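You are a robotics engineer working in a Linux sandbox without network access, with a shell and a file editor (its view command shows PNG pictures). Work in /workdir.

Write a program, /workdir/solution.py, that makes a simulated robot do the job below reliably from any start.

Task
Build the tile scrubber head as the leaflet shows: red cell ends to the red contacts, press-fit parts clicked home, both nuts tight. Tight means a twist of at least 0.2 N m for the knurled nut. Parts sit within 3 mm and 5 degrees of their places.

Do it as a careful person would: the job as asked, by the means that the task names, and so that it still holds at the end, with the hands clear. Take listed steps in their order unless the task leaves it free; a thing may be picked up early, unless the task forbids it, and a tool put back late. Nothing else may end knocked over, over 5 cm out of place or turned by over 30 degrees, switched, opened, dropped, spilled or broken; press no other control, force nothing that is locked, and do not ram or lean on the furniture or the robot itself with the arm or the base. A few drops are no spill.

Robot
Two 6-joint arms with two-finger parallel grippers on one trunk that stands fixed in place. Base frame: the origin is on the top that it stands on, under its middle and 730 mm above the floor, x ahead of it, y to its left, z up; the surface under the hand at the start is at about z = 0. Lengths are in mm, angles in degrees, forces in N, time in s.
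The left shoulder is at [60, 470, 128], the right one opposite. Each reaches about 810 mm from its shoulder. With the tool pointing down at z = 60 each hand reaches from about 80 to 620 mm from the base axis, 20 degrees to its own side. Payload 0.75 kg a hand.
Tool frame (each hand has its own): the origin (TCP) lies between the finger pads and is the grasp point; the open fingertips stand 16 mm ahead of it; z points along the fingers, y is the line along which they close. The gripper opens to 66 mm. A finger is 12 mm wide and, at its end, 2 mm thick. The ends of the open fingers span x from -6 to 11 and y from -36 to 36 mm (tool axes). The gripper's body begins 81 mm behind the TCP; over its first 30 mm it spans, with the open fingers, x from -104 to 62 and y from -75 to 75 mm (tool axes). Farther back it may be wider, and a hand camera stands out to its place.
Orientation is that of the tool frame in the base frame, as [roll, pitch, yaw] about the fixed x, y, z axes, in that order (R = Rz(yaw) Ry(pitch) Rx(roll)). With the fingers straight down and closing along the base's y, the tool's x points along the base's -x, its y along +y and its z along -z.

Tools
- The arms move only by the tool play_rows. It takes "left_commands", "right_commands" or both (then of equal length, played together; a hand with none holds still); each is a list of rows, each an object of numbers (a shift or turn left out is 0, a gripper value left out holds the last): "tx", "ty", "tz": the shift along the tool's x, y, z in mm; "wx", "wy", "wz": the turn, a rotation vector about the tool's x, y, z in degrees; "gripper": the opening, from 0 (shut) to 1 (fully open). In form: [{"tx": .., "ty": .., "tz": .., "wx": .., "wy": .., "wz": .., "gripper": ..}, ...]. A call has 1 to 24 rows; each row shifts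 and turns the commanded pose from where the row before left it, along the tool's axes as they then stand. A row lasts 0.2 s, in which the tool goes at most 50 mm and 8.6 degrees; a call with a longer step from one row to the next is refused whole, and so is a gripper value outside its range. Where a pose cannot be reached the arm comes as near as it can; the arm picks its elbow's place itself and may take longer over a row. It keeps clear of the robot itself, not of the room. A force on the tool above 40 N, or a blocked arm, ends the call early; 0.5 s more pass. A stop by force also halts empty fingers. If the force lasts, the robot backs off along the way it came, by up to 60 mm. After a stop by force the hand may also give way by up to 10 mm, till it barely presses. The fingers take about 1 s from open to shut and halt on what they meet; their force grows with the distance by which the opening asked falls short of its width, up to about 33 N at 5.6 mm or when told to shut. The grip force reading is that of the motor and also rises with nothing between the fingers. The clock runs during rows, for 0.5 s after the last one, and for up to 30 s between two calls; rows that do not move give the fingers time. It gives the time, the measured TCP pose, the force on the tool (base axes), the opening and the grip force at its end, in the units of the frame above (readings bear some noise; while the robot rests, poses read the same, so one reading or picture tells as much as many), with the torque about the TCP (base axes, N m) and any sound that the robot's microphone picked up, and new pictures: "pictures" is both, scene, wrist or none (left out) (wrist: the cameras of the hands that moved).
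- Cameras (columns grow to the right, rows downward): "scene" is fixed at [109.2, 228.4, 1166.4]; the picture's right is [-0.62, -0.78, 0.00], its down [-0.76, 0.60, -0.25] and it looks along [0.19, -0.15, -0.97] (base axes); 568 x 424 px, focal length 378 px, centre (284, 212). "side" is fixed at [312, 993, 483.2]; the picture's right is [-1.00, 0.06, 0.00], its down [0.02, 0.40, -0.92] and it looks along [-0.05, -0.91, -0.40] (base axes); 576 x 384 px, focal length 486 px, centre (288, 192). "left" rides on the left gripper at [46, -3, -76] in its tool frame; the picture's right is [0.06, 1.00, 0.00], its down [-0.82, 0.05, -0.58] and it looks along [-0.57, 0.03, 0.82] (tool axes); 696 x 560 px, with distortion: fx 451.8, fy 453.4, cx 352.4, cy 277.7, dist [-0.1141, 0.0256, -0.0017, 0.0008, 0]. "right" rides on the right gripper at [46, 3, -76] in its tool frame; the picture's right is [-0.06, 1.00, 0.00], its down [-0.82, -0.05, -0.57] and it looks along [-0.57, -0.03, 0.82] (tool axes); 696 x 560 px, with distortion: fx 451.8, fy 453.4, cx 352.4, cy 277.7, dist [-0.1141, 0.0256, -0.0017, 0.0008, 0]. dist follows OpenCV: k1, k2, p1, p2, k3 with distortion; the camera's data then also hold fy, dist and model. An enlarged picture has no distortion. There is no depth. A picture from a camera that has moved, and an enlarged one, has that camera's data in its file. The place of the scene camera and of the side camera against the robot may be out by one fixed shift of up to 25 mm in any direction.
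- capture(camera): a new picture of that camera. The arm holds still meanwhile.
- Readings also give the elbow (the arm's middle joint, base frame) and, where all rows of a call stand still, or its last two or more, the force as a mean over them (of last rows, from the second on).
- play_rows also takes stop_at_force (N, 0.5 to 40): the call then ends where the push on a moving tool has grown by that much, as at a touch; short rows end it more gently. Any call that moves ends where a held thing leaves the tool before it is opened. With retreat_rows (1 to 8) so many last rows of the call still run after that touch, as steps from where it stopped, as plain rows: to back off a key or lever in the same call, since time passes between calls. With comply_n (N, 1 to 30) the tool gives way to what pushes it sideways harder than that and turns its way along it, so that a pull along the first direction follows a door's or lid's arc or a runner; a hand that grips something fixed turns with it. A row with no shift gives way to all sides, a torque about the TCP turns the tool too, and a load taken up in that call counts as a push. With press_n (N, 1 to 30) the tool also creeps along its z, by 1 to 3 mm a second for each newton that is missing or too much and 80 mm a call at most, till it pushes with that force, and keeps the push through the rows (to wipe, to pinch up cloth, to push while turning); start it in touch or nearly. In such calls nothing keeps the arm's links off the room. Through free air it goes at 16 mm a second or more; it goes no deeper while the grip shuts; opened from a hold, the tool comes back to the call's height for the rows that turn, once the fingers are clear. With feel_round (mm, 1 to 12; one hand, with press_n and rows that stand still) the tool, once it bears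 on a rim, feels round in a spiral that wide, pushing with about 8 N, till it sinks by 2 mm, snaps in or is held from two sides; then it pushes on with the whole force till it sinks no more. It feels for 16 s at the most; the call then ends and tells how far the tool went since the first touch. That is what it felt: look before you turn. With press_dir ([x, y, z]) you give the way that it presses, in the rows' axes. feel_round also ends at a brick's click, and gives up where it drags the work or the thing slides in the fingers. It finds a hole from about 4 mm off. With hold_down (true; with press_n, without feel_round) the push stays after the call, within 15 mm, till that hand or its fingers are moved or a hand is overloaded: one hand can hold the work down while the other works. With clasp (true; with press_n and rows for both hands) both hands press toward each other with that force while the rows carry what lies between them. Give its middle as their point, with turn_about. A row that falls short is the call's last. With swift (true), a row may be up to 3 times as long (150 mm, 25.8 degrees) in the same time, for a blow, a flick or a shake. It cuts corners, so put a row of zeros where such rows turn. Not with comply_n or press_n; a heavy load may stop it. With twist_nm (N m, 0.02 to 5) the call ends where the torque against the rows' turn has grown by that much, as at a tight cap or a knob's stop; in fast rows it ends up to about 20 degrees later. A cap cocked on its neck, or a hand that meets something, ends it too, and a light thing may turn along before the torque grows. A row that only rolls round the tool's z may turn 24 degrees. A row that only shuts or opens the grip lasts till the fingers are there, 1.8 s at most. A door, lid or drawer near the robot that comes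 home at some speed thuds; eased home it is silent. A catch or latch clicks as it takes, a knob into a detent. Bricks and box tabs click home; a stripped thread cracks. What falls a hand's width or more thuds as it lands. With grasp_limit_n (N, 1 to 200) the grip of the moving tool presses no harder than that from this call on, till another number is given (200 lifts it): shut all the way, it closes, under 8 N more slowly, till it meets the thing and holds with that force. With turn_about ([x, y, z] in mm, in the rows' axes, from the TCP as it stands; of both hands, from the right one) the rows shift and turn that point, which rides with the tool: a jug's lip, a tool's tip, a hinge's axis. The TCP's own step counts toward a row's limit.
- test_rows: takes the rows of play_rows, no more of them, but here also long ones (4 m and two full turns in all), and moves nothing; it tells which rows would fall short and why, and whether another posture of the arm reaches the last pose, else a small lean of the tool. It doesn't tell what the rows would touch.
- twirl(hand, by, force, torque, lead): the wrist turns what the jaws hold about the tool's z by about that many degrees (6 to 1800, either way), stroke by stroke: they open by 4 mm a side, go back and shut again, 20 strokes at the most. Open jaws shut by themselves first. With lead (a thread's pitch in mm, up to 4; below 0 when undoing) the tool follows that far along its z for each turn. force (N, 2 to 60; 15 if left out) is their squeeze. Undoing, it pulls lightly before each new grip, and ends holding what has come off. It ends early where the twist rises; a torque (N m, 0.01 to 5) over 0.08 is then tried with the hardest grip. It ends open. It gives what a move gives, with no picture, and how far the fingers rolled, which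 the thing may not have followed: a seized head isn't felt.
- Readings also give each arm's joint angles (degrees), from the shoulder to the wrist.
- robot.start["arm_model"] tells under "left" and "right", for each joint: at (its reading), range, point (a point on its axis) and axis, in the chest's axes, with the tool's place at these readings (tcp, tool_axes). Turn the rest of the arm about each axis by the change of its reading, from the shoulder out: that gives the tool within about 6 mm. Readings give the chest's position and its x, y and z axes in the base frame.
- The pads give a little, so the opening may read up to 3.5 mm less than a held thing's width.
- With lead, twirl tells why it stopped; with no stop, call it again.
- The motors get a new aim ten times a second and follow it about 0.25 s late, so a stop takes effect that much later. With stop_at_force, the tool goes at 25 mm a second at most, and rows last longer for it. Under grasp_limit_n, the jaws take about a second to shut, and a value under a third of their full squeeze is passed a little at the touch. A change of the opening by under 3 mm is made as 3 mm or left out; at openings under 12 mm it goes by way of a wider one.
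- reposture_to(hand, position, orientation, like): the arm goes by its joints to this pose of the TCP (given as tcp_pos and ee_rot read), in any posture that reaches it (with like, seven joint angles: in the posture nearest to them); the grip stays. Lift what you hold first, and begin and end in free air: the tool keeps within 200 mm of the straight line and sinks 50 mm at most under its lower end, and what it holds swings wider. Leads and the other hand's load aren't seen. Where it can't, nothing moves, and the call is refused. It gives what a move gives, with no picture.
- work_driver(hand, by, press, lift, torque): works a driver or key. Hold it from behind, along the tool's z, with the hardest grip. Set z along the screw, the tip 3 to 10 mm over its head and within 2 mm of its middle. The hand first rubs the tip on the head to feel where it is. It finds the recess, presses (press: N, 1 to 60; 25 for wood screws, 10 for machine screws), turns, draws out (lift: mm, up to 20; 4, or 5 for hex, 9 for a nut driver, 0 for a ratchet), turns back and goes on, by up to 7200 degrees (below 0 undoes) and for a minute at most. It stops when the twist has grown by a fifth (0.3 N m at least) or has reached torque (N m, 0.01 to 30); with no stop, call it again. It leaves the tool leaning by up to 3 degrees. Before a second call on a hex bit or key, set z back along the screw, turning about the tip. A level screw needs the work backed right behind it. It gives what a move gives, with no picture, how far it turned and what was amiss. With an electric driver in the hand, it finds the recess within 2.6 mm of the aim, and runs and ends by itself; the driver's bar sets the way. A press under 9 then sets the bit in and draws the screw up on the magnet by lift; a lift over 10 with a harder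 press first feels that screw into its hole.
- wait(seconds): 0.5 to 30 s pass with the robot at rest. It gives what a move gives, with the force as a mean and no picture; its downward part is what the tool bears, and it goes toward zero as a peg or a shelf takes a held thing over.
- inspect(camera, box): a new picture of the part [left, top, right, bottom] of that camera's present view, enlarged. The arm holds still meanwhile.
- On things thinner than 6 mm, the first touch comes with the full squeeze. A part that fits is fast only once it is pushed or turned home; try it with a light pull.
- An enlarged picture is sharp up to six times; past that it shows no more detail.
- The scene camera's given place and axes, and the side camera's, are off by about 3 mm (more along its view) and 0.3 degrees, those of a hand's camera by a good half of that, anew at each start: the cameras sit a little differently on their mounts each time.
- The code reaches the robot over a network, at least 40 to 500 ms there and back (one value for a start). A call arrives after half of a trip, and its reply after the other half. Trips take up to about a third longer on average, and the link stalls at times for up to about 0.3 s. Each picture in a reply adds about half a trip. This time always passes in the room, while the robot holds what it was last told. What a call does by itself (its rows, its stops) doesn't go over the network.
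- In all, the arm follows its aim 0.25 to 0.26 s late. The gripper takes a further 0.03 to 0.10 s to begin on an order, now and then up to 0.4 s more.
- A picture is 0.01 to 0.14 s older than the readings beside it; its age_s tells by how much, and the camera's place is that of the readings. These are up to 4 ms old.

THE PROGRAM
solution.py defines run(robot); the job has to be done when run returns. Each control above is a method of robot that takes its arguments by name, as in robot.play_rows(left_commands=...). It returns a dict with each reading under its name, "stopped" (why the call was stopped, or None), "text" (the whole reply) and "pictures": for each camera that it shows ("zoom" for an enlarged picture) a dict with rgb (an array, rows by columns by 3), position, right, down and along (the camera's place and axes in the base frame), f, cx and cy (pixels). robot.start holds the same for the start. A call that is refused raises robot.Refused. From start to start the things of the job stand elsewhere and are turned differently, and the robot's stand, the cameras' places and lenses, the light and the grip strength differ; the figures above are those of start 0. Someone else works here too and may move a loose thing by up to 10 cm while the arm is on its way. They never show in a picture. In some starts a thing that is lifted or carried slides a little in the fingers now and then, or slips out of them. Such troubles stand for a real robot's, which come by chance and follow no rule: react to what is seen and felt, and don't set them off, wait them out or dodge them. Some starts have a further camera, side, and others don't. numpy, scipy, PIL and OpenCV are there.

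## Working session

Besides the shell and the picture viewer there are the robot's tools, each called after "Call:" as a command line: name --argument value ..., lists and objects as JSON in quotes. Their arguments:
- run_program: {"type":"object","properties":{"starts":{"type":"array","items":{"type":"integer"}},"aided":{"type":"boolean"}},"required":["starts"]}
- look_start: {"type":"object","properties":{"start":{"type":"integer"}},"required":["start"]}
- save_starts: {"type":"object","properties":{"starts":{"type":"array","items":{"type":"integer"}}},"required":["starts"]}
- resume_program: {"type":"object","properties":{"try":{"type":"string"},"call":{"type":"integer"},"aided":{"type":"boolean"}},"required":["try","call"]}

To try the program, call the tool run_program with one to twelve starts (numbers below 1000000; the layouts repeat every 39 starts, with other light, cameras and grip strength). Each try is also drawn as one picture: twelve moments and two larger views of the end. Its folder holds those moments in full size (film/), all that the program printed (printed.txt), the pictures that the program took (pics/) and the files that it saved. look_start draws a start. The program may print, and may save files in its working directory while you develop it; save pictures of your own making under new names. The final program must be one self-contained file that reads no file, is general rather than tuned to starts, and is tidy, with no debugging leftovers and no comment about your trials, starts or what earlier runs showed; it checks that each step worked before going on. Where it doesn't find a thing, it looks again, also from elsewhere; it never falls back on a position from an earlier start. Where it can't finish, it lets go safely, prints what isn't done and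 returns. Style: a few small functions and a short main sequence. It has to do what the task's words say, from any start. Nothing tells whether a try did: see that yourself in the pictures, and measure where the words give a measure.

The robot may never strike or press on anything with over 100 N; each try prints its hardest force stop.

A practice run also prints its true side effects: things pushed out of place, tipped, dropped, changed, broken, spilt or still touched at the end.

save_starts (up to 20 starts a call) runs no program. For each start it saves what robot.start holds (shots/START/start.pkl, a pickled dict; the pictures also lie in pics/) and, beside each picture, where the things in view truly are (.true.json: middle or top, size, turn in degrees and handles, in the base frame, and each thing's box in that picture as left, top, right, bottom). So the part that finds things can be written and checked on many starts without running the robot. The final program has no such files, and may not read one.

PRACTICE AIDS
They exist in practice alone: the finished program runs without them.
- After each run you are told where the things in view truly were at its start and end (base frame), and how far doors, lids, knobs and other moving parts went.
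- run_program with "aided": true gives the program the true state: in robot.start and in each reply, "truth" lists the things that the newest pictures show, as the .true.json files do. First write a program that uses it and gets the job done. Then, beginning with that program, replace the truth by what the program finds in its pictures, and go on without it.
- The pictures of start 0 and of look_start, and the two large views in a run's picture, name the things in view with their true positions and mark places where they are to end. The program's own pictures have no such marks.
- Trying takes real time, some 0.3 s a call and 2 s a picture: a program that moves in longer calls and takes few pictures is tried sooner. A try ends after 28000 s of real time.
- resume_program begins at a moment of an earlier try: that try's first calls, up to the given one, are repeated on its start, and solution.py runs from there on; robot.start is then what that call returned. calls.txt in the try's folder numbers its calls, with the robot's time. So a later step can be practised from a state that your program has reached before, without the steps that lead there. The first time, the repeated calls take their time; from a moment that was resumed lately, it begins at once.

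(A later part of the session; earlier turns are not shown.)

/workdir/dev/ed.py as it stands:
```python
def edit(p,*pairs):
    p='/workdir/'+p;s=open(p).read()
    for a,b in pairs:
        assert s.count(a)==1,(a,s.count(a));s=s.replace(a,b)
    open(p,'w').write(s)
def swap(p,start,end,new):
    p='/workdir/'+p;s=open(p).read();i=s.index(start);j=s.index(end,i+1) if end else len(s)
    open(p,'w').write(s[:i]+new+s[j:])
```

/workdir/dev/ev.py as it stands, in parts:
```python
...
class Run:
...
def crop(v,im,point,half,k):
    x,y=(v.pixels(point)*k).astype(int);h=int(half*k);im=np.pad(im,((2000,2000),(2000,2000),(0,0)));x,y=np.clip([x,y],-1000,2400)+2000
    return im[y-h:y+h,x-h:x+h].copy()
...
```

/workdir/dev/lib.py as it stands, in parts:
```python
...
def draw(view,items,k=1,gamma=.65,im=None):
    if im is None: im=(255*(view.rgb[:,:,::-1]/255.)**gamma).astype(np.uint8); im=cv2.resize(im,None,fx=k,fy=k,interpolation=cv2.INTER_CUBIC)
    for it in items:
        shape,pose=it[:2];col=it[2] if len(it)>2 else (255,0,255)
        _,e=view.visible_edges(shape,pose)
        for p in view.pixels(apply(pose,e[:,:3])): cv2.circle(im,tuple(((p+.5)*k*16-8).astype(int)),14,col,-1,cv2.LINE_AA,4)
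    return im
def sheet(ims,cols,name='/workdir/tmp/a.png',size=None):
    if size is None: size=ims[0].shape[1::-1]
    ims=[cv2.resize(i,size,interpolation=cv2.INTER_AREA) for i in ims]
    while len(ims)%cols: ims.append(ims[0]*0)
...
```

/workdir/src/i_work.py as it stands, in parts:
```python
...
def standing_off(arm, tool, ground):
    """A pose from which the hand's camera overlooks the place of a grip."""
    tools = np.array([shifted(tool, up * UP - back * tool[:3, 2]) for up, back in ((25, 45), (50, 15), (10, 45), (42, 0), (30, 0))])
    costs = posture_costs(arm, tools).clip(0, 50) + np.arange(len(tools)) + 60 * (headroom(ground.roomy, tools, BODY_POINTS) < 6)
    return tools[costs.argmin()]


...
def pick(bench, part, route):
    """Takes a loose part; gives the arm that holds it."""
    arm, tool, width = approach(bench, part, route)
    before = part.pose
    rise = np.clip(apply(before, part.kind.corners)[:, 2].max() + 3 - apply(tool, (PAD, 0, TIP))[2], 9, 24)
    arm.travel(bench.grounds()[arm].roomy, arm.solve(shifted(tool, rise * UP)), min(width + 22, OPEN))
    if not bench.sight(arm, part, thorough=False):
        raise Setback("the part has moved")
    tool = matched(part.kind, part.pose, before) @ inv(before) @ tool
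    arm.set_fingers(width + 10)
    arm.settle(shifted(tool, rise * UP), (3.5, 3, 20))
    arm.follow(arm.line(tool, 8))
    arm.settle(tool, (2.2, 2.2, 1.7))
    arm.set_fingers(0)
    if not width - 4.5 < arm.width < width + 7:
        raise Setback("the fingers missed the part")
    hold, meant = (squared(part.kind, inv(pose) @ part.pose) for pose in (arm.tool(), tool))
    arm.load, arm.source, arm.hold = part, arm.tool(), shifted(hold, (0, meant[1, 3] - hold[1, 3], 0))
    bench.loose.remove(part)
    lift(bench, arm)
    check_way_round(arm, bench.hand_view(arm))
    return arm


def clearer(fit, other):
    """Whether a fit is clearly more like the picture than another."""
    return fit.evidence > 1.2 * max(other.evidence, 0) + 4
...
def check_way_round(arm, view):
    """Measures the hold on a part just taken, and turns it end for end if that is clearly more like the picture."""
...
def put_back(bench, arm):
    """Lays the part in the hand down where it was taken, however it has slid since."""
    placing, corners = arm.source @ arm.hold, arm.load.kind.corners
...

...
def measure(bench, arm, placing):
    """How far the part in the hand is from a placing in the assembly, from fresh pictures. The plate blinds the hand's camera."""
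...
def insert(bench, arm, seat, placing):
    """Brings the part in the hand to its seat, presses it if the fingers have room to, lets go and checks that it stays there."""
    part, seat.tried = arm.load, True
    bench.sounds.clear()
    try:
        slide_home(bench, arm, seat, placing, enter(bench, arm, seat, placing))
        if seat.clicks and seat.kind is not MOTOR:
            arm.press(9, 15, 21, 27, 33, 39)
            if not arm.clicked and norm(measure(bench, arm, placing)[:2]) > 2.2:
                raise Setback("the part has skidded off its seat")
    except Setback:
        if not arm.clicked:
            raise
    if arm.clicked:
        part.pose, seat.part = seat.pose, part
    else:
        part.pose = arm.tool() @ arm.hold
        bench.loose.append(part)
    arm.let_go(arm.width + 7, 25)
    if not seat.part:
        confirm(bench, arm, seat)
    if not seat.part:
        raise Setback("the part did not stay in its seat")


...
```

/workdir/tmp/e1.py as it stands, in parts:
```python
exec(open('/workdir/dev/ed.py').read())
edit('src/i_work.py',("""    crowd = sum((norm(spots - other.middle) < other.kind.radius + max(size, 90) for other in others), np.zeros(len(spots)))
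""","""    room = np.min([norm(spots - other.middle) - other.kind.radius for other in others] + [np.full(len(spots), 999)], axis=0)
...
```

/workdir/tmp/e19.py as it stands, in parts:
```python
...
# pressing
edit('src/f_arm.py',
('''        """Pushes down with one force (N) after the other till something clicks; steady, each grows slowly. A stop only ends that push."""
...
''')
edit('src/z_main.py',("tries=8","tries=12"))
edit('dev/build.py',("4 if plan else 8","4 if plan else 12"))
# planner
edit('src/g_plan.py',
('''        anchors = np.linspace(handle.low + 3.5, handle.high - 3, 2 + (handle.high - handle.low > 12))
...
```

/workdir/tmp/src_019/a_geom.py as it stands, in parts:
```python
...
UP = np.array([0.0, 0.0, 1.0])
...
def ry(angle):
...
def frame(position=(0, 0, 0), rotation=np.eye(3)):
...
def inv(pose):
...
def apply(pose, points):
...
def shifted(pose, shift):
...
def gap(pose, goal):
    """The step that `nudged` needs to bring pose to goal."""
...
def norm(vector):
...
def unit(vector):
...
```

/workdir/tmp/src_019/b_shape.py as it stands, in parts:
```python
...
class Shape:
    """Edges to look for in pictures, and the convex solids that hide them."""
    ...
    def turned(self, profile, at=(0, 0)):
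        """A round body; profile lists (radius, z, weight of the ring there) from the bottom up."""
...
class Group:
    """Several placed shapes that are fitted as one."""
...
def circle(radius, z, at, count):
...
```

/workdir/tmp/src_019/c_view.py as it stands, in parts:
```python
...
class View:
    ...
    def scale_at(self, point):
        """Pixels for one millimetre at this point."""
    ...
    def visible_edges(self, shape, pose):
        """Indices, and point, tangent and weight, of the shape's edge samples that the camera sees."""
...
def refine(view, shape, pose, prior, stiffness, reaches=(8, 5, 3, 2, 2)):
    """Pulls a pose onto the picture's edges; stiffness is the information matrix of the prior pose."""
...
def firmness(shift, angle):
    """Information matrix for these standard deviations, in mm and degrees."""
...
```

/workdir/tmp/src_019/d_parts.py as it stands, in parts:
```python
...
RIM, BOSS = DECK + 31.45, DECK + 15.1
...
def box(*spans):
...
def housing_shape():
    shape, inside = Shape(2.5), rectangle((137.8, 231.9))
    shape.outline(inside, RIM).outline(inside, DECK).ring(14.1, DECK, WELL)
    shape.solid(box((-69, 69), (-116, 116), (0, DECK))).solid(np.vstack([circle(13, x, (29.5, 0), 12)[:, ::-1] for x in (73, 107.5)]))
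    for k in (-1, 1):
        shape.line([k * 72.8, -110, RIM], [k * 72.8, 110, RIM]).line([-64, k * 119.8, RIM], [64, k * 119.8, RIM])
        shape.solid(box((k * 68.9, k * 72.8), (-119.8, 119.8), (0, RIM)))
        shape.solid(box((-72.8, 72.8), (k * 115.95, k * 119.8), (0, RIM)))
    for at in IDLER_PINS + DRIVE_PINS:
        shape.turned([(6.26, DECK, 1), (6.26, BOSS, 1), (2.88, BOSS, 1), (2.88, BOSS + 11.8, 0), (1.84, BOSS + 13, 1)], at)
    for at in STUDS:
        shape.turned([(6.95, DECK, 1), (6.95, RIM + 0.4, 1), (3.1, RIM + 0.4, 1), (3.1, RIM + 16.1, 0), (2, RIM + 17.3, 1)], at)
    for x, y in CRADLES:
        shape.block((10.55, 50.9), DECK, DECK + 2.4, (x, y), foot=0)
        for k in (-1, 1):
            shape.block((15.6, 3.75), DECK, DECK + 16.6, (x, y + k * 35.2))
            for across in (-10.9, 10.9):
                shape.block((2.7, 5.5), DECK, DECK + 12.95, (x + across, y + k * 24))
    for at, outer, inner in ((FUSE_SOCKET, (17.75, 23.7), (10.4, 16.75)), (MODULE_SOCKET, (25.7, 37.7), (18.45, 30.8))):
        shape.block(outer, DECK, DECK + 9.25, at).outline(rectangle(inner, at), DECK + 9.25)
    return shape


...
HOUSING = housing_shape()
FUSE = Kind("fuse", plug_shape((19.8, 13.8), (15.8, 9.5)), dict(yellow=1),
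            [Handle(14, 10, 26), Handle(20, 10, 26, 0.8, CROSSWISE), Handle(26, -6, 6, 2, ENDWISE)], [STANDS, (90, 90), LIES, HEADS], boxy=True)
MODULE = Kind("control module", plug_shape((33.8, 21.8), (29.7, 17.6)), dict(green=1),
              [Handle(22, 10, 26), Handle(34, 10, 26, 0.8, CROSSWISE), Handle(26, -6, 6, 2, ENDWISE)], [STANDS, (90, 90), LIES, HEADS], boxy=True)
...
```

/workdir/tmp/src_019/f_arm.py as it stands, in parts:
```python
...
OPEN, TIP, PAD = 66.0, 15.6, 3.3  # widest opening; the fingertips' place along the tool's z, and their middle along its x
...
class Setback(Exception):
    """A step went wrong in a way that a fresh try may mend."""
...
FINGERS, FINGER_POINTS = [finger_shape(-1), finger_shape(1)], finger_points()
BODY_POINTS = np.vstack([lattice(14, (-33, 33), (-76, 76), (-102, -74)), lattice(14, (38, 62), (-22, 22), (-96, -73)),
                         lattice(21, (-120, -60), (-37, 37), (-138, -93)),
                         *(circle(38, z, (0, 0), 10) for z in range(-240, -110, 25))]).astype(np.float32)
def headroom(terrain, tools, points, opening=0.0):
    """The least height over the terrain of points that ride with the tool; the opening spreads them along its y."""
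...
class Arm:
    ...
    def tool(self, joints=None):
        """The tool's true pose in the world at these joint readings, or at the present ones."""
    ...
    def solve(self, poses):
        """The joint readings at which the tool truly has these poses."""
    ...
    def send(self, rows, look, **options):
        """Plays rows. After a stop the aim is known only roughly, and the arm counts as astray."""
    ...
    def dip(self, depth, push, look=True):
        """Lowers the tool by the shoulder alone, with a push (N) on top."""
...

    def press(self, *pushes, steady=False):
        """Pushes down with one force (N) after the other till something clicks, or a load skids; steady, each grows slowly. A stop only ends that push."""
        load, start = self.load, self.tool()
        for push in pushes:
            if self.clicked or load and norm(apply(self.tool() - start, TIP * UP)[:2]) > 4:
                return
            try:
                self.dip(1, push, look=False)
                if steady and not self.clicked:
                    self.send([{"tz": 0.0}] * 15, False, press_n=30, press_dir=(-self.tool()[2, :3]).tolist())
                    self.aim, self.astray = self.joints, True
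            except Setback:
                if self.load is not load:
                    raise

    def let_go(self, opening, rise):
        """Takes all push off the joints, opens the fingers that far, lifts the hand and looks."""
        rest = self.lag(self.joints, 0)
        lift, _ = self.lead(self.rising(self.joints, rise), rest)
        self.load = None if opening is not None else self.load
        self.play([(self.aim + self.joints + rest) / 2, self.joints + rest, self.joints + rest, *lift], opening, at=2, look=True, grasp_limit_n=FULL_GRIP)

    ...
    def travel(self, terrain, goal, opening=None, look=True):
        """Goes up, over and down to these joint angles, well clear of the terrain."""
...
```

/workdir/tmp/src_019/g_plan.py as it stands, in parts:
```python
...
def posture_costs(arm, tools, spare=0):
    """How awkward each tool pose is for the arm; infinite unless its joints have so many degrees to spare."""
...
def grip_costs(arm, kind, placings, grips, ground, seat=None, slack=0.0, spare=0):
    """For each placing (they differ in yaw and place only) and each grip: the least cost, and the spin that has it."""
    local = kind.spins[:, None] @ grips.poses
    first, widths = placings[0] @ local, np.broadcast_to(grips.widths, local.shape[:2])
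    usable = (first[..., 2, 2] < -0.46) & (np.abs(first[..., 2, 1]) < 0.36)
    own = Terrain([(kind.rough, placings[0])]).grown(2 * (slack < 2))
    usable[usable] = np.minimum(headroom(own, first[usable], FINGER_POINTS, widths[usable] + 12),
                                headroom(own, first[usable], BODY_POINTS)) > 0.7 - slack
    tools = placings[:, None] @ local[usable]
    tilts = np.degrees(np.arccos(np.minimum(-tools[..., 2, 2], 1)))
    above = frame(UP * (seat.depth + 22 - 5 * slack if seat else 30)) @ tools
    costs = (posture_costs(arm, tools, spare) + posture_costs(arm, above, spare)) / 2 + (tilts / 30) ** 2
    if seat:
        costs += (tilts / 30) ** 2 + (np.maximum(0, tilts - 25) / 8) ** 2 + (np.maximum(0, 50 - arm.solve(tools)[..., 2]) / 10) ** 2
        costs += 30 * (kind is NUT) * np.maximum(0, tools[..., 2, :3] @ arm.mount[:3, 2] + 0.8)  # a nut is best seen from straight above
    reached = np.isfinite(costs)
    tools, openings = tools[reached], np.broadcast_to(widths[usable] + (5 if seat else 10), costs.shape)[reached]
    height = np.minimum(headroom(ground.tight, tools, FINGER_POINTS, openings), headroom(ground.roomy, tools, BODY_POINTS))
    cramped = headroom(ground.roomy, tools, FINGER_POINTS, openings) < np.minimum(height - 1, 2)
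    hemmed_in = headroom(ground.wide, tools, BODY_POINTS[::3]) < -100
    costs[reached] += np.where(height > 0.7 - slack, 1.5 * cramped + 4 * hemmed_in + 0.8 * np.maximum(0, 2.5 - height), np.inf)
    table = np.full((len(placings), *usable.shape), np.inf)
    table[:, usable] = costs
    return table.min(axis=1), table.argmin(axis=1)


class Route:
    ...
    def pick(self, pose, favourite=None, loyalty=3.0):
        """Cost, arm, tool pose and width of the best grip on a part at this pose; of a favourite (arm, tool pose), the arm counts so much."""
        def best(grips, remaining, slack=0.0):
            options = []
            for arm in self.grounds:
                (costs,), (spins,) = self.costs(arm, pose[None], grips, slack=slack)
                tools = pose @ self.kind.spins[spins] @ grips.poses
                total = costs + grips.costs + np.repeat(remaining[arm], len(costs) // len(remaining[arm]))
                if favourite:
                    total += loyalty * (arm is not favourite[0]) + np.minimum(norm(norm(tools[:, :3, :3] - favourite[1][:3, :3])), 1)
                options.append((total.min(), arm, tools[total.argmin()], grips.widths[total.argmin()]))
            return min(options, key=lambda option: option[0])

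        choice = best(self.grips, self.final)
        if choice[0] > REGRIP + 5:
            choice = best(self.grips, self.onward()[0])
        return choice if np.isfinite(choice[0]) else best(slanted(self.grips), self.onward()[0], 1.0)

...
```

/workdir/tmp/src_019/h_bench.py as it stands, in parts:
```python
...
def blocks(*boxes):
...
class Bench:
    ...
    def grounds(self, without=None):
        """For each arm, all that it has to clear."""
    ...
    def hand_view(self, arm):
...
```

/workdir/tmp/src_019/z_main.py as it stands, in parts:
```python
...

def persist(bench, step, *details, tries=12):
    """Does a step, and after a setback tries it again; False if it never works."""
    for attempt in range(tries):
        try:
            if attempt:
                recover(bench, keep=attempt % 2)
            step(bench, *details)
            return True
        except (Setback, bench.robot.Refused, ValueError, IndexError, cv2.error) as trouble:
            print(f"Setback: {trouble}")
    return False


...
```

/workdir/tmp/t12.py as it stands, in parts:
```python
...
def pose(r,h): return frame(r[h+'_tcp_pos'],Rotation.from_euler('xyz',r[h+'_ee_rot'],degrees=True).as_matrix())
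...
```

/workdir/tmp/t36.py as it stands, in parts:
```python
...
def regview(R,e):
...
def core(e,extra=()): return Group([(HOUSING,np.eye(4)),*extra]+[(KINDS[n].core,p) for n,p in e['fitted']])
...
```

View /workdir/tmp/a.png

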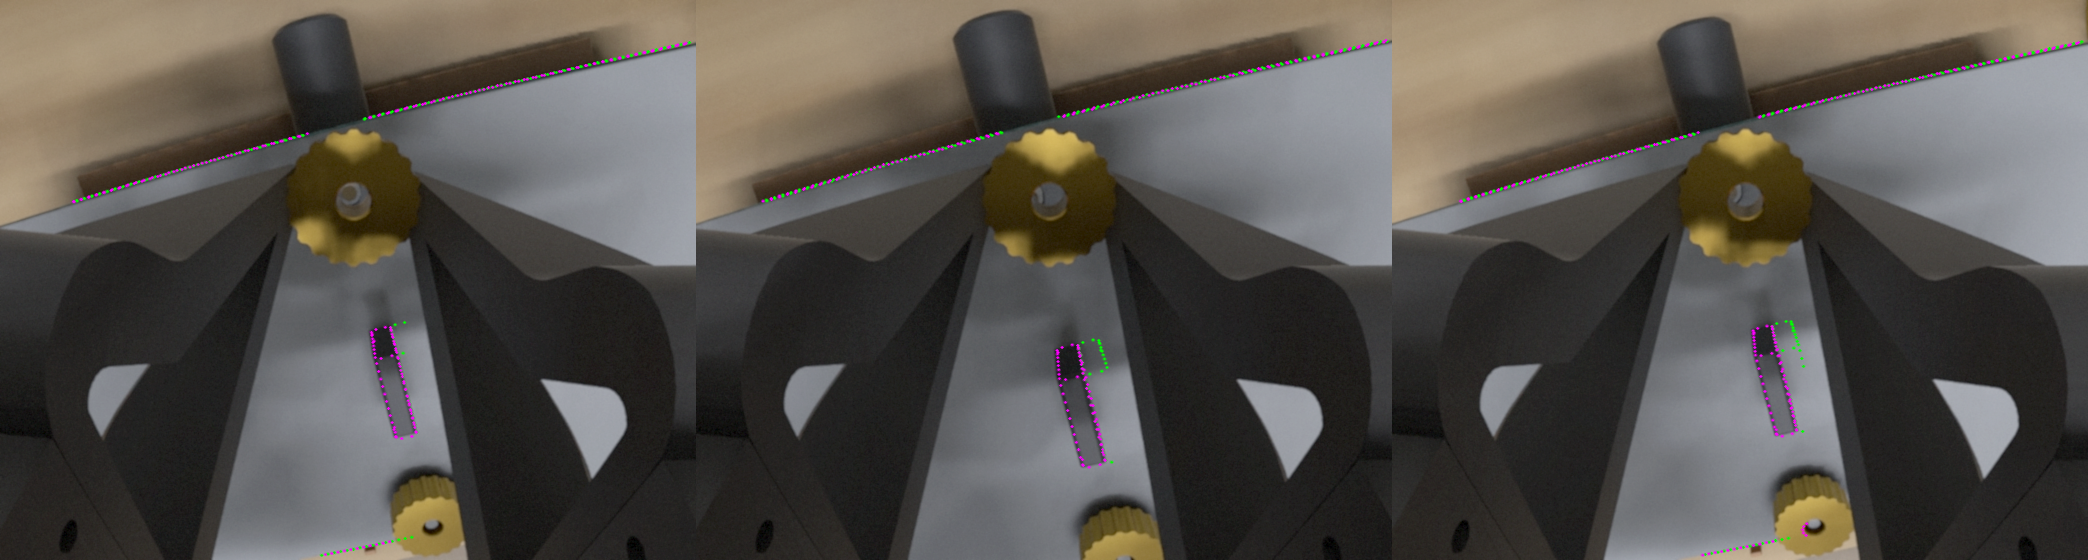

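```bash
cd /workdir; cat > tmp/t37.py <<'E'
exec(open('/workdir/tmp/t36.py').read().split("if sys.argv[0]")[0])
from scipy.optimize import least_squares
obs=[]
for name in ['019:32','019:33','019:34','019:36','018:25','018:29']:
    R=Run(name);n=0
    for e in R.events:
        if e['tag']!='register' or not e['ok'] or len(e['fitted'])>9: continue
        cam=e['tool']@R.mounts[e['hand']];p=apply(inv(cam),(100,0,30))
        if p[2]<50 or abs(p[0]/p[2])>.55 or abs(p[1]/p[2])>.45 or (obs and obs[-1][0]==name and e['call']-obs[-1][1]<8): continue
        v=regview(R,e);v.screens.append((core(e),np.eye(4),-3));obs.append((name,e['call'],v));n+=1
        if n>=5: break
print(len(obs))
def stub(r,end,r2=None): return Shape(2.5).turned([(r,0,0),(r2 or r,end-73,1)])
def total(r,end,z,tilt=0,r2=None):
    P=frame((73,0,z),ry(90-tilt));S=stub(r,end,r2);f=[refine(v,S,P,P,firmness(.15,.1),(2,)) for _,_,v in obs];return np.mean([x.score for x in f]),np.mean([x.evidence for x in f])
for _,_,v in obs: v.screens=v.screens[:-1]+[(blocks(box((-73,72.5),(-120,120),(0,RIM))),np.eye(4),0)]
p=[12.5,107,29.5,0]
for it in range(3):
    for i,st in enumerate((.3,.7,.7,2)):
        c=[(total(*[x+(k*st if j==i else 0) for j,x in enumerate(p)]),k) for k in (-3,-2,-1,0,1,2,3)];b=max(c,key=lambda c:c[0][1]);p[i]+=b[1]*st
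    print(p,b[0])
P=frame((73,0,p[2]),ry(90-p[3]));S=stub(p[0],p[1]);ims=[]
for n,c,v in obs[::2][:15]: ims.append(cv2.resize(crop(v,draw(v,[(S,P)],k=2),np.array([95,0,30.]),32*v.scale_at(np.array([95,0,30.])),2),(330,330)))
sheet(ims,5)
E
python3 tmp/t37.py 2>&1 | tail -8 | cut -c1-200; sed -n 78,100p src/d_parts.py | cut -c1-200; sed -n 130,136p src/d_parts.py | cut -c1-220; grep -n "HOUSING" src/*.py | cut -c1-170
```

```text
26
[11.9, 106.3, 29.5, 0] (np.float64(0.15797472646535174), np.float64(-764.7758087287281))
[12.200000000000001, 106.3, 29.5, 0] (np.float64(0.16949539387443466), np.float64(-764.1673900216473))
[12.200000000000001, 106.3, 29.5, 0] (np.float64(0.16949539387443466), np.float64(-764.1673900216473))


# A stretch, from low to high along the z of its pose in the part, that fingers can hold from both sides of its y.
Handle = collections.namedtuple("Handle", "width low high cost pose", defaults=(0, np.eye(4)))
CROSSWISE, ENDWISE = frame(rotation=rz(90)), frame(13 * UP, rx(90) @ ry(90))


class Kind:
    """A sort of part. Its rests are the (tilt, spin) in which it can lie on a flat top, the likeliest first."""

    def __init__(self, name, shapes, colours, handles, rests, teeth=0, boxy=False):
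        self.name, self.colours, self.handles, self.teeth, self.boxy = name, colours, handles, teeth, boxy
        self.shape, self.rough, self.core = shapes if teeth else [shapes] * 3
        points = np.vstack([self.shape.edges[:, :3], *self.shape.solids])
        self.corners = points[ConvexHull(points, qhull_options="C-0.05").vertices]
        self.middle = np.array([0, 0, points[:, 2].max() / 2])
        self.radius = norm(points - self.middle).max()
        self.skin = np.vstack([self.corners, self.rough.edges[::2, :3]])
        self.spins = np.array([frame(rotation=rz(spin)) for spin in range(0, 360, 180 if boxy else 15)])
        self.rests = [ry(tilt) @ rz(spin) for tilt, spin in rests]
        self.attitudes = attitudes(135 if rests[0] == LIES else 180 if len(rests) > 1 else 45, 22.5 if boxy else 15, np.arange(8) * 22.5 if boxy else [0])

    def headings(self, rest, step):
BUSHES = Shape().turned([(14, 0, 0), (14, 7, 0)], DRIVE_PINS[0]).turned([(14, 0, 0), (14, 7, 0)], DRIVE_PINS[1])
BUSHES.solid(box((-15, 15), (-5, 5), (0, 24)))
NUT = Kind("knurled nut", gear_shapes(20, 12.7, 13.45, 4.1, 14.1, [(7.6, 0, 1), (7.6, 4.1, 0.5)], 3.3, 4.4), dict(yellow=1),
           [Handle(25.8, 4.1, 14)], [STANDS, LIES, HEADS], teeth=20)
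DISC = Kind("driving disc", Shape(2.5).turned([(54.3, 0, 0.5), (54.3, 5, 1), (19.6, 5, 0.7), (19.6, 16, 1)]).ring(6.75, 16.01),
            dict(dark=1), [Handle(39.5, 5, 16)], [STANDS])
RING = Kind("brush ring", ring_shape(), dict(white=1, yellow=1, grey=1, dark=0), [Handle(22, 8.5, 29, 0, frame((0, y, 0))) for y in (-42.9, 42.9)], [STANDS])
src/d_parts.py:112:HOUSING = housing_shape()
src/h_bench.py:127:        return Group([(HOUSING, np.eye(4)), *((part.kind.core, part.pose) for part in self.fitted if part is not without)])
src/h_bench.py:165:        starts = [frame(view.on_plane(view.pixels(np.zeros(3)) + shift, 0)[0]) for _, shift in best_shifts(view, HOUSING, np.eye(4), 60, 3, 3)]
src/h_bench.py:167:        fit = max((refine(view, HOUSING, start, start, stiffness, (6, 4, 3, 2, 2, 2)) for start in starts), key=lambda fit: fit.score)
src/h_bench.py:170:        both = Group([(HOUSING, np.eye(4)), (BOARD, np.eye(4))])
src/h_bench.py:190:        self.spot_parts(view, KIN, 10 * UP, view.covered([*stands, (SURROUNDS, place), self.leaflet]) | view.covered([(HOUSING, place)]) & ~changed)
```

View /workdir/tmp/a.png

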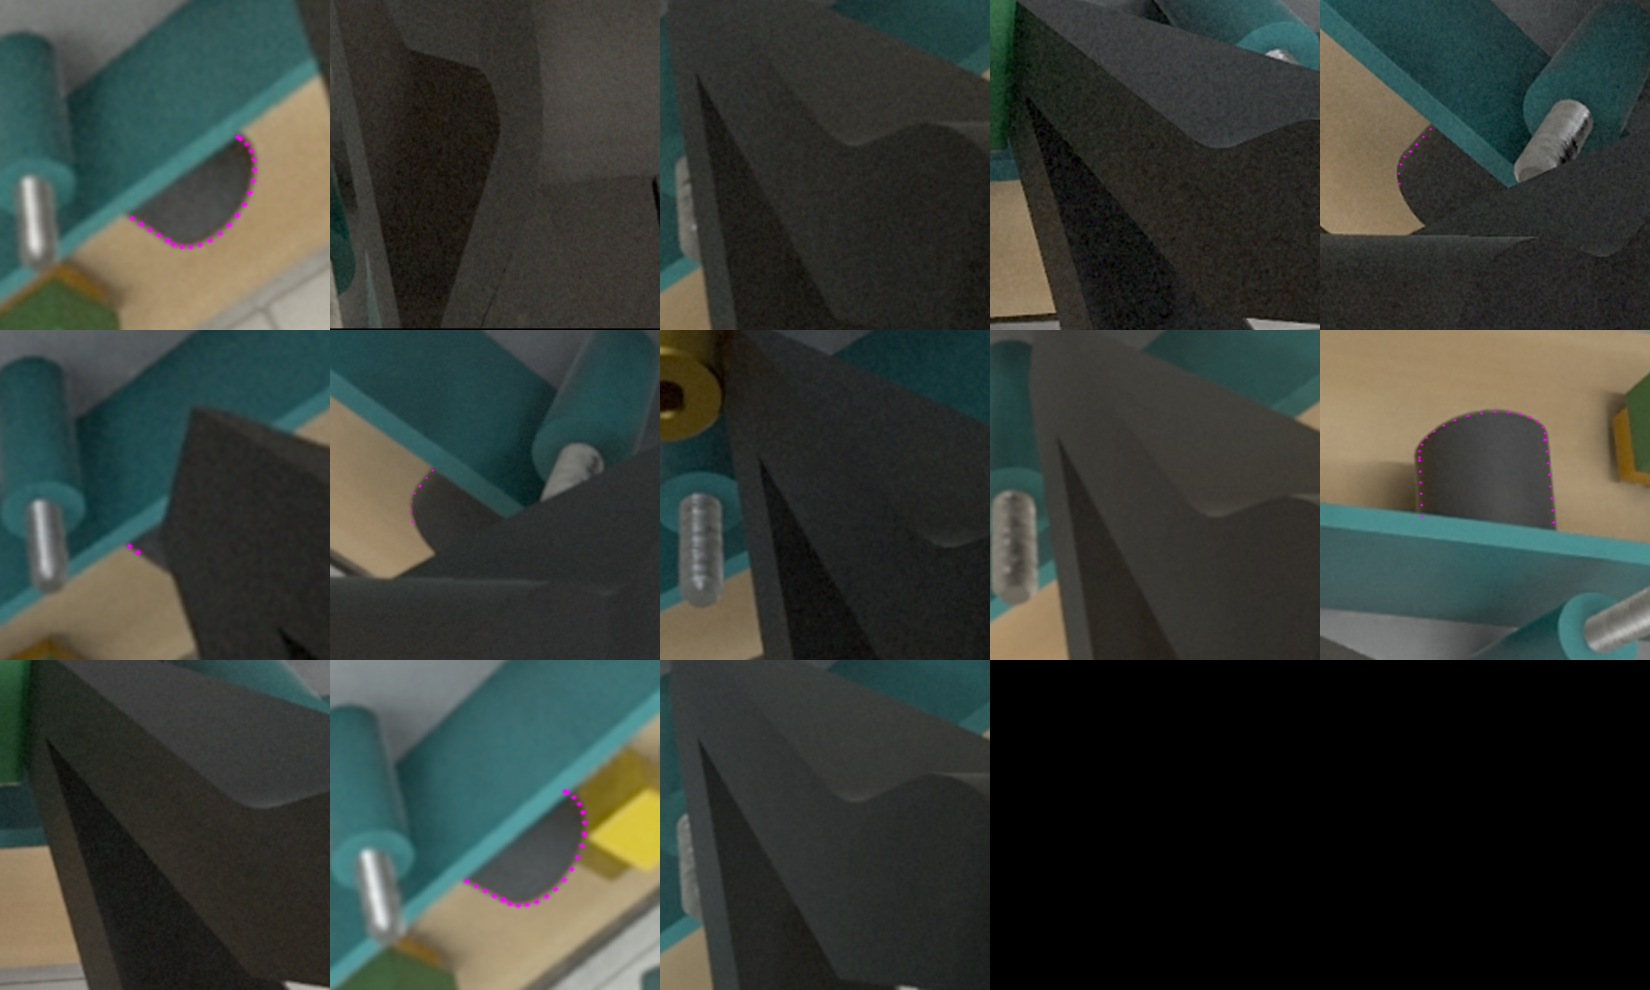

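```bash
cd /workdir; cat > tmp/t38.py <<'E'
exec(open('/workdir/tmp/t36.py').read().split("if sys.argv[0]")[0])
obs=[]
def stub(r,end,r2=None): return Shape(2.5).turned([(r,0,0),(r2 or r,end-73,1)])
P0=frame((73,0,29.5),ry(90));S0=stub(12.3,106.3)
for name in ['019:32','019:33','019:34','019:35','019:36','019:38','019:39','019:60','019:67','018:25','018:29','018:22']:
    R=Run(name);n=0
    for e in R.events:
        if e['tag']!='register' or not e['ok']: continue
        cam=e['tool']@R.mounts[e['hand']];p=apply(inv(cam),(100,0,30))
        if p[2]<50 or abs(p[0]/p[2])>.6 or abs(p[1]/p[2])>.55 or cam[0,3]<10 or (obs and obs[-1][0]==name and e['call']-obs[-1][1]<8): continue
        v=regview(R,e);v.screens.append((blocks(box((-73,73),(-120,120),(0,RIM+4))),np.eye(4),0))
        if len(v.visible_edges(S0,P0)[1])<22 or len(e['fitted'])>13: continue
        obs.append((name,e['call'],v));n+=1
        if n>=3: break
print(len(obs))
def total(r,end,z,tilt=0):
    P=frame((73,0,z),ry(90-tilt));S=stub(r,end);f=[refine(v,S,P,P,firmness(.4,.1),(3,2)) for _,_,v in obs];return np.mean([x.score for x in f]),np.mean([max(x.evidence,0) for x in f])
p=[12.3,106.3,29.5,0]
for it in range(3):
    for i,st in enumerate((.15,.4,.5,1.5)):
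        c=[(total(*[x+(k*st if j==i else 0) for j,x in enumerate(p)]),k) for k in (-3,-2,-1,0,1,2,3)];b=max(c,key=lambda c:c[0][1]);p[i]+=b[1]*st
    print(p,b[0])
P=frame((73,0,p[2]),ry(90-p[3]));S=stub(p[0],p[1]);ims=[]
print([gap(P,refine(v,S,P,P,firmness(2,.1),(6,3,2)).pose)[:3].round(1).tolist() for _,_,v in obs][:24])
for n,c,v in obs[::2][:15]: ims.append(cv2.resize(crop(v,draw(v,[(S,P)],k=2),np.array([95,0,30.]),32*v.scale_at(np.array([95,0,30.])),2),(330,330)))
sheet(ims,5)
E
python3 tmp/t38.py 2>&1 | tail -8 | cut -c1-600; cat tmp/mcl_a.txt tmp/mcl_b.txt | grep "FAIL\|NOP" | cut -c1-220 | head -30; grep -c "^[0-9]" tmp/mcl_a.txt tmp/mcl_b.txt; grep -n "def gear_shapes" -A22 src/d_parts.py | cut -c1-190
```

```text
26
[12.600000000000001, 105.1, 29.5, 0.0] (np.float64(0.5143416209345796), np.float64(18.190252820251633))
[12.600000000000001, 105.1, 29.5, 0.0] (np.float64(0.5143416209345796), np.float64(18.190252820251633))
[12.600000000000001, 105.1, 29.5, 0.0] (np.float64(0.5143416209345796), np.float64(18.190252820251633))
[[0.5, 0.7, 0.7], [-0.2, -0.5, -0.2], [-0.1, -0.2, -0.5], [0.5, -0.0, 0.7], [1.1, -0.4, 1.2], [0.2, -0.1, 0.1], [0.7, 0.9, -0.2], [0.5, -0.4, -0.2], [-0.1, -0.2, 1.8], [0.6, -0.6, -0.0], [0.5, 2.1, 0.6], [0.9, -0.7, 0.5], [1.5, -0.6, -0.9], [1.1, -0.0, -0.1], [-0.9, 0.8, -0.5], [-0.9, -0.4, -0.2], [-0.9, 0.0, -0.4], [-0.9, -0.1, -0.6], [-0.7, -0.0, -0.7], [1.0, 0.2, 0.2], [-0.6, 0.6, 1.1], [0.5, 0.5, 0.5], [0.1, -0.1, -1.6], [0.4, -0.4, -0.7]]
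tmp/mcl_a.txt:20
tmp/mcl_b.txt:19
44:def gear_shapes(teeth, root, tip, z0, z1, hub, bore=0.0, mouth=0.0):
45-    """The shape with its teeth, a rough one with a smooth rim, and one with only the edges that stay as it spins."""
46-    middle = (root + tip) / 2
47-    rough = Shape(1.5).turned([(middle, z0, 1), (middle, z1, 1)])
48-    shapes = Shape(1.0).gear(teeth, root, tip, z0, z1), rough, Shape(1.5).solid(rough.solids[0])
49-    for shape in shapes:
50-        shape.turned(hub)
51-        if bore:
52-            shape.ring(bore, max(z1, hub[-1][1]) + 0.01).ring(mouth, -0.01)
53-    return shapes
54-
55-
56-def ring_shape():
57-    shape = Shape(2.5).ring(54.4, 0).ring(54.4, 8.5, weight=0.5).ring(20.55, 8.51).ring(20.55, 0)
58-    shape.ring(31.9, 29, weight=0.4).ring(53.9, 29, weight=0.4)
59-    return shape.hoop(20.55, 54.4, 0, 8.5).hoop(32.2, 53.6, 8.5, 28.8)
60-
61-
62-def plate_shape():
63-    shape = Shape(2.5).block((146, 240), 0, 4, foot=0.3).block((26.4, 5.9), 4, 23, foot=0.7)
64-    for at in DRIVE_PINS:
65-        shape.turned([(11.9, 4, 0.5), (11.9, 6.6, 1)], at).ring(7.15, 6.61, at)
66-    for at in STUDS:
```

View /workdir/tmp/a.png

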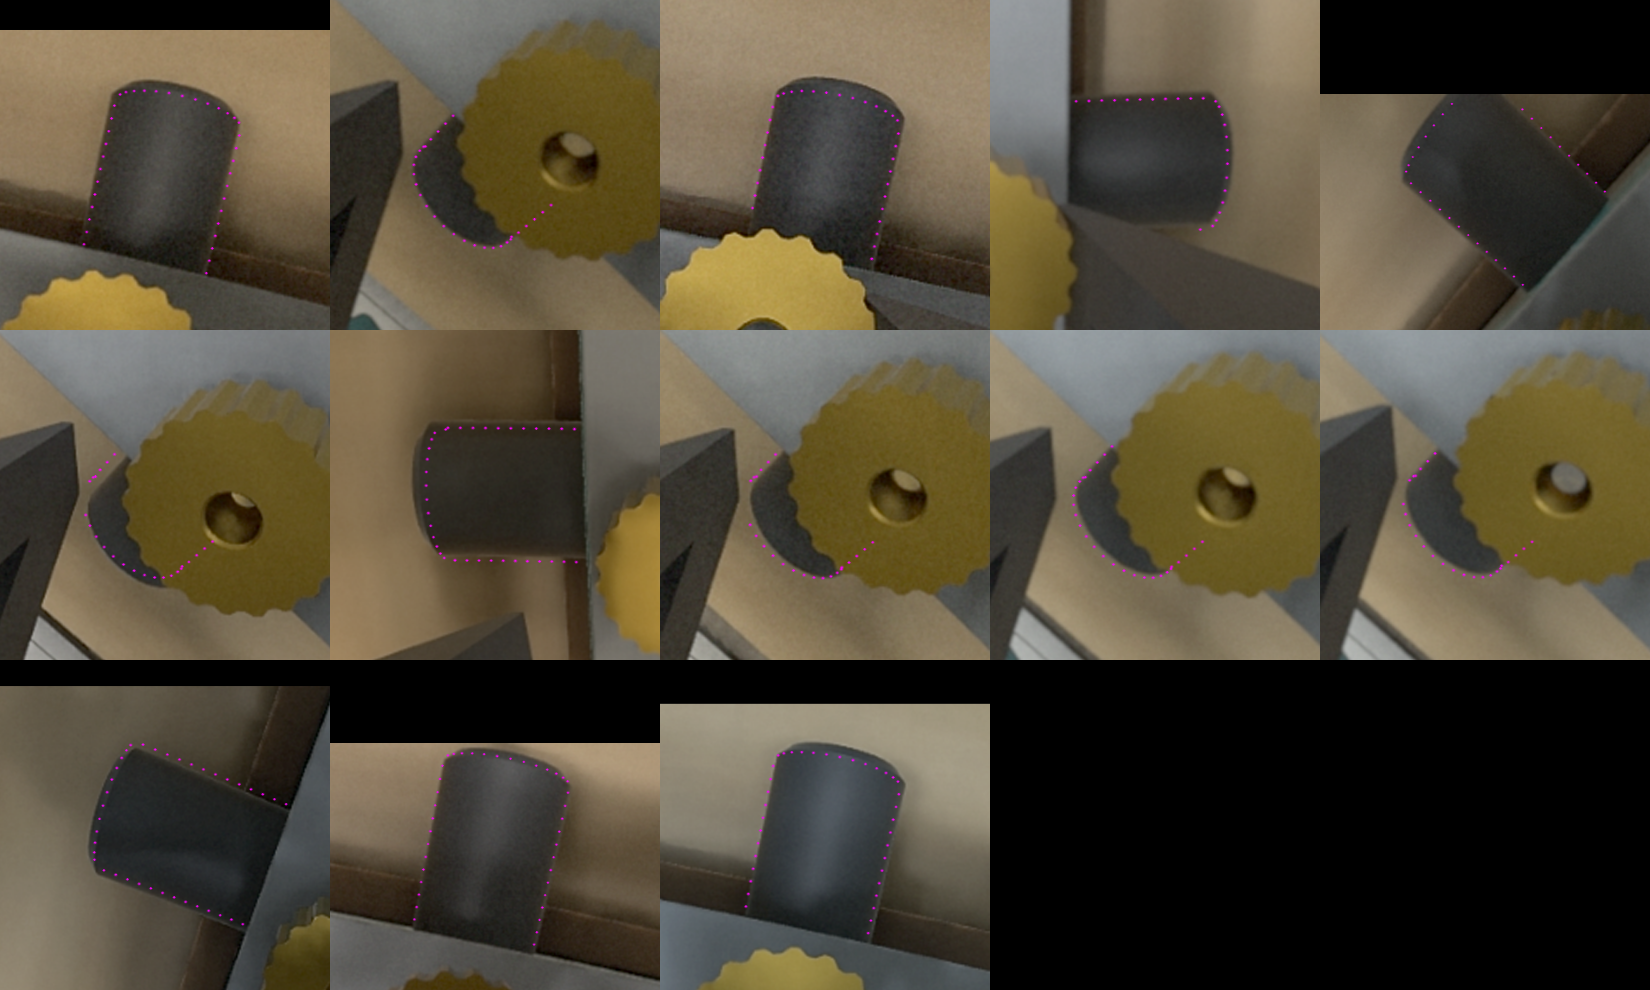

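```bash
cd /workdir; grep -n "^class Seat" -A32 src/d_parts.py | cut -c1-200; sed -n 73,80p src/a_geom.py; grep -n "^class Terrain" -A42 src/*.py | cut -d- -f3- | cut -c1-170; grep -n "def covered" -A14 src/c_view.py | cut -c1-170
```

```text
141:class Seat:
142-    """A part's pose in the assembly, its way in from the mouth, the play there, how high it may seem after a light push, and if it clicks."""
143-
144-    def __init__(self, kind, pose, depth, play=1.2, slack=3, clicks=False):
145-        self.kind, self.pose, self.depth, self.play, self.slack, self.clicks = kind, pose, depth, play, slack, clicks
146-        self.part, self.tried, self.tamps = None, False, 0
147-
148-
149-def seats_of(kind, places, z, mouth, rotation=np.eye(3), **fit):
150-    return [Seat(kind, frame((*place, z), rotation), mouth - z, **fit) for place in places]
151-
152-
153-def leaflet_steps(red_sides):
154-    """All seats in the leaflet's order; red_sides tells for each cell holder on which side (y) its red contact is."""
155-    cells = [Seat(CELL, frame((x, y - 32.7 * end, DECK + 11.6), rx(-90 * end)), 14.2, slack=8.5, clicks=True)
156-             for (x, y), end in zip(CRADLES, red_sides)]
157-    return [*seats_of(FUSE, [FUSE_SOCKET], DECK, DECK + 9.25, rz(90), slack=8.5, clicks=True),
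158-            *seats_of(MODULE, [MODULE_SOCKET], DECK, DECK + 9.25, rz(90), slack=8.5, clicks=True),
159-            *seats_of(MOTOR, [WELL], DECK - 20, DECK, slack=3.5, clicks=True),
160-            *cells,
161-            *seats_of(IDLER, IDLER_PINS, BOSS, BOSS + 13),
162-            *seats_of(PINION, [WELL], DECK + 13.9, DECK + 25, play=0.8, slack=5, clicks=True),
163-            *seats_of(DRIVE, DRIVE_PINS, BOSS, BOSS + 13),
164-            *seats_of(PLATE, [(0, 0)], SOLE, SHAFT_TOP, play=1.8, slack=6),
165-            *seats_of(NUT, STUDS, SOLE + 4 + THREAD, RIM + 17.3),
166-            *seats_of(DISC, DRIVE_PINS, SOLE + 6.6, SHAFT_TOP),
167-            *seats_of(RING, DRIVE_PINS, SOLE + 11.6, SOLE + 22.6, play=0.9, slack=5.5),
168-            *seats_of(LOCK, DRIVE_PINS, SOLE + 22.6, SHAFT_TOP, slack=8, clicks=True)]


def unit(vector):
    return vector / np.maximum(norm(vector), 1e-9)[..., None]


def tilt_of(pose):
    return math.degrees(math.acos(np.clip(pose[2, 2], -1, 1)))
src/e_find.py:3:class Terrain:
    """The height of everything over the table, on a grid of millimetres."""
    CORNER, CELLS = np.array([-520, -700]), np.array([880, 1400])

    def __init__(self, pieces, under=None):
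        self.heights = np.full(self.CELLS, TABLE, np.float32) if under is None else under.heights.copy()
        for shape, pose in pieces:
            planes, starts = shape.planes
            for solid, faces in zip(shape.solids, np.split(planes, starts[1:])):
                normals = faces[:, :3] @ pose[:3, :3].T
                self.raise_to(apply(pose, solid), normals, faces[:, 3] - normals @ pose[:3, 3])

    def raise_to(self, corners, normals, offsets):
        low, high = self.cells(corners.min(axis=0)), self.cells(corners.max(axis=0)) + 1
        x, y = np.ogrid[low[0]:high[0], low[1]:high[1]]
        top, bottom = np.full(high - low, np.inf), np.full(high - low, -np.inf)
        for (a, b, c), offset in zip(normals, offsets):
            z = -(a * (x + self.CORNER[0]) + b * (y + self.CORNER[1]) + offset) / (c if abs(c) > 1e-4 else 1e-4)
            top, bottom = (np.minimum(top, z), bottom) if c > -1e-4 else (top, np.maximum(bottom, z))
        patch = self.heights[low[0]:high[0], low[1]:high[1]]
        np.maximum(patch, top, out=patch, where=top >= bottom, casting="unsafe")

    def cells(self, points):
        return np.clip(points[..., :2] - self.CORNER + 0.5, 0, self.CELLS - 1).astype(np.int32)

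    def grown(self, margin):
        wider = Terrain([], self)
        wider.heights = cv2.dilate(self.heights, cv2.getStructuringElement(cv2.MORPH_ELLIPSE, (2 * margin + 1,) * 2))
        return wider

    def clearance(self, points):
        """The least height over the terrain in each set of points."""
        cells = self.cells(points)
        return (points[..., 2] - self.heights[cells[..., 0], cells[..., 1]]).min(axis=-1)

    def levels(self, point, radius):
        """The heights that are common round a point, the commonest first."""
        cells = self.cells(point + np.vstack([circle(radius * share, 0, (0, 0), 12) for share in (0.3, 0.7, 1.0)]))
        return [level for level, count in collections.Counter(self.heights[tuple(cells.T)].round()).most_common(3) if count > 1]


def grounded(view, kind, poses, terrain=None, level=0.0):
    """The poses, slid along the line of sight till the part touches the terrain, or else the level."""
81:    def covered(self, pieces):
82-        """The pixels that these placed shapes take up."""
83-        mask = np.zeros(self.rgb.shape[:2], np.uint8)
84-        for shape, pose, *_ in pieces:
85-            for solid in shape.solids:
86-                fill(mask, self.pixels(apply(pose, solid)), 1)
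87-        return mask > 0
88-
89-    def colour_at(self, points, name):
90-        """How many more of these points are seen in this colour than in others."""
91-        x, y = self.pixels(points[self.shows(points)]).round().astype(int).T
92-        return np.where(self.colours[y, x] == list(PALETTE).index(name), 1, -1).sum()
93-
94-    def pixels(self, points):
95-        local = apply(inv(self.pose), points)
```

```bash
cd /workdir; cat > tmp/e2.py <<'E'
exec(open('/workdir/dev/ed.py').read())
edit('src/d_parts.py',("circle(13, x, (29.5, 0), 12)","circle(12.6, x, (29.5, 0), 12)"),
("HOUSING = housing_shape()\n","HOUSING = housing_shape()\nPOLE_SOCKET = Shape(1.5).turned([(12.6, 0, 0), (12.6, 32, 0)]), frame((73, 0, 29.5), ry(90))\n"),
("self.part, self.tried, self.tamps = None, False, 0","self.part, self.tried, self.tamps, self.past_grips = None, False, 0, []"))
edit('src/h_bench.py',("Group([(HOUSING, np.eye(4)), *((part.kind.core","Group([(HOUSING, np.eye(4)), POLE_SOCKET, *((part.kind.core"))
edit('src/g_plan.py',
("""    cramped = headroom(ground.roomy, tools, FINGER_POINTS, openings) < np.minimum(height - 1, 2)
""","""    room = headroom(ground.roomy, tools, FINGER_POINTS, openings)
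    cramped = 1.5 * (room < np.minimum(height - 1, 2)) + 4 * (room < -15) * (seat is None)
"""),
("1.5 * cramped + 4 * hemmed_in","cramped + 4 * hemmed_in"),
("""                if favourite:
""","""                total += 5 * sum(norm(norm((tools - past)[:, :3] / (0.3, 0.3, 0.3, 15))) < 1.5 for past in self.seat.past_grips)
                if favourite:
"""),
('''"""Cost, arm, tool pose and width of the best grip on a part at this pose; of a favourite (arm, tool pose), the arm counts so much."""''',
 '''"""Cost, arm, tool pose and width of the best grip on a part at this pose.

        A grip that was tried before is dearer. One like the favourite (arm, tool pose) is cheaper; its arm counts as much as loyalty.
        """'''))
edit('src/i_work.py',
("""((25, 45), (50, 15), (10, 45), (42, 0), (30, 0))])
    costs = posture_costs(arm, tools).clip(0, 50) + np.arange(len(tools)) + 60 * (headroom(ground.roomy, tools, BODY_POINTS) < 6)
    return tools[costs.argmin()]
""","""((25, 45), (50, 15), (10, 45), (42, 0), (30, 0), (16, 20))])
    sights = unit(np.array([apply(inv(each @ arm.mount) @ tool, TIP * UP) for each in tools]))
    costs = posture_costs(arm, tools).clip(0, 50) + np.arange(len(tools)) + 60 * (headroom(ground.roomy, tools, BODY_POINTS) < 6)
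    return tools[np.argmin(costs + 300 * np.maximum(0, 0.91 - sights[:, 2]))]
"""),
("""    before = part.pose
    rise = np.clip(apply(before, part.kind.corners)[:, 2].max() + 3 - apply(tool, (PAD, 0, TIP))[2], 9, 24)
    arm.travel(bench.grounds()[arm].roomy, arm.solve(shifted(tool, rise * UP)), min(width + 22, OPEN))
""","""    route.seat.past_grips.append(tool)
    before, opening = part.pose, min(width + 22, OPEN)
    rise = np.clip(apply(before, part.kind.corners)[:, 2].max() + 3 - apply(tool, (PAD, 0, TIP))[2], 9, 24)
    rise = np.clip(4 - headroom(route.grounds[arm].roomy, tool, FINGER_POINTS, opening), rise, 45)
    arm.travel(bench.grounds()[arm].roomy, arm.solve(shifted(tool, rise * UP)), opening)
"""),
("""    check_way_round(arm, bench.hand_view(arm))
    return arm
""","""    check_way_round(arm, bench.hand_view(arm))
    if part.kind in (FUSE, MODULE) and arm.width > width + 0.3:
        put_back(bench, arm)
        raise Setback("the part sat askew in the fingers")
    return arm
"""),
("norm(measure(bench, arm, placing)[:2]) > 2.2","norm(measure(bench, arm, placing)[:2]) > 4.5"))
swap('src/f_arm.py','    def press(self','    def let_go','''    def press(self, *pushes, steady=False):
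        """Pushes down with one force (N) after the other till something clicks; steady, each grows slowly.

        With empty fingers a stop ends only that push. With a load it ends them all, and so does a skid.
        """
        load, start = self.load, self.tool()
        for push in pushes:
            if self.clicked or load and norm(apply(self.tool() - start, TIP * UP)[:2]) > 4:
                return
            try:
                self.dip(1, push, look=False)
                if steady and not self.clicked:
                    self.send([{"tz": 0.0}] * 15, False, press_n=30, press_dir=(-self.tool()[2, :3]).tolist())
                    self.aim, self.astray = self.joints, True
            except Setback:
                if self.load is not load:
                    raise
                if load:
                    return

''')
edit('src/z_main.py',("tries=12","tries=15"))
E
python3 tmp/e2.py; grep -n "TRIES" dev/build.py | head; python3 dev/build.py "{}"; grep -n "def press" -A24 src/f_arm.py | tail -6; awk '/ PART 18/{p=1} p' runs/018_start24/trace.txt | grep -v "register\|STOPPED" | cut -c1-150 | sed -n 35,52p
```

```text
10:    s+='\nKEYS=%r\nPLAN=%r\nKEEP_GOING=%r;TRIES=%d\n'%({k:v for k,v in keys.items() if k in plan},plan,bool(plan),4 if plan else 12)+open('/workdir/dev/hooks.py').read()
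2274 lines
288-
289-    def let_go(self, opening, rise):
290-        """Takes all push off the joints, opens the fingers that far, lifts the hand and looks."""
291-        rest = self.lag(self.joints, 0)
292-        lift, _ = self.lead(self.rising(self.joints, rise), rest)
293-        self.load = None if opening is not None else self.load
 592 1418.9   wiggle
 592 1418.9   hold s0.44 e23 slid [ 0.2  0.1  0.6  0.  -2.7 -0. ] at [  0.  -59.4  84.2] ax [-1.5  2.4] F [-3.9  8.4  0.7] w20.6
 592 1418.9   off [-0.2  0.9 -8.1]
 593 1421.9   dip 1.0 push 9 went [-0.4  0.9 -1.2] F [ 0.3 -0.4  8.8]
 594 1423.4   dip 1.0 push 15 went [-1.   1.4 -0.1] F [-6.   9.6  8.4]
 595 1424.6   dip 1.0 push 21 went [-0.4  0.8  0. ] F [ 14.5 -23.7  25.6]
 596 1425.8 SETBACK in dip stopped in row 2 (left hand): the force on the tool passed its limit at 40 N (the readings
 597 1427.3 SETBACK in dip stopped in row 3 (left hand): the force on the tool passed its limit at 40 N (the readings
 598 1429.3 SETBACK in dip stopped in row 4 (left hand): the force on the tool passed its limit at 40 N (the readings
 599 1432.1   let go 28 w27.6
 599 1432.1   SEEN s0.57 e89 [ 1.2 -2.4  2.8 -0.4 -0.4  0. ]
 599 1432.1  TAMP
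 606 1454.1   stroke from [ 2.1 -5.4 10.7] to [0.6 0.2 0.3] [ 0.2 -0.2  0.3]
 607 1456.1   dip 9.3 push 2 went [ 0.2  0.1 -7.5] F [-13.6 -17.   -1.3]
 608 1457.3   dip 1.0 push 9 went [ 0.2  0.2 -0.3] F [11.1 13.  20.4]
 609 1458.5 HEARD snap
 609 1458.5   dip 1.0 push 15 went [ 0.2  0.4 -1. ] F [12.7 14.6 24.8]
 610 1461.2   let go None w0.0
```

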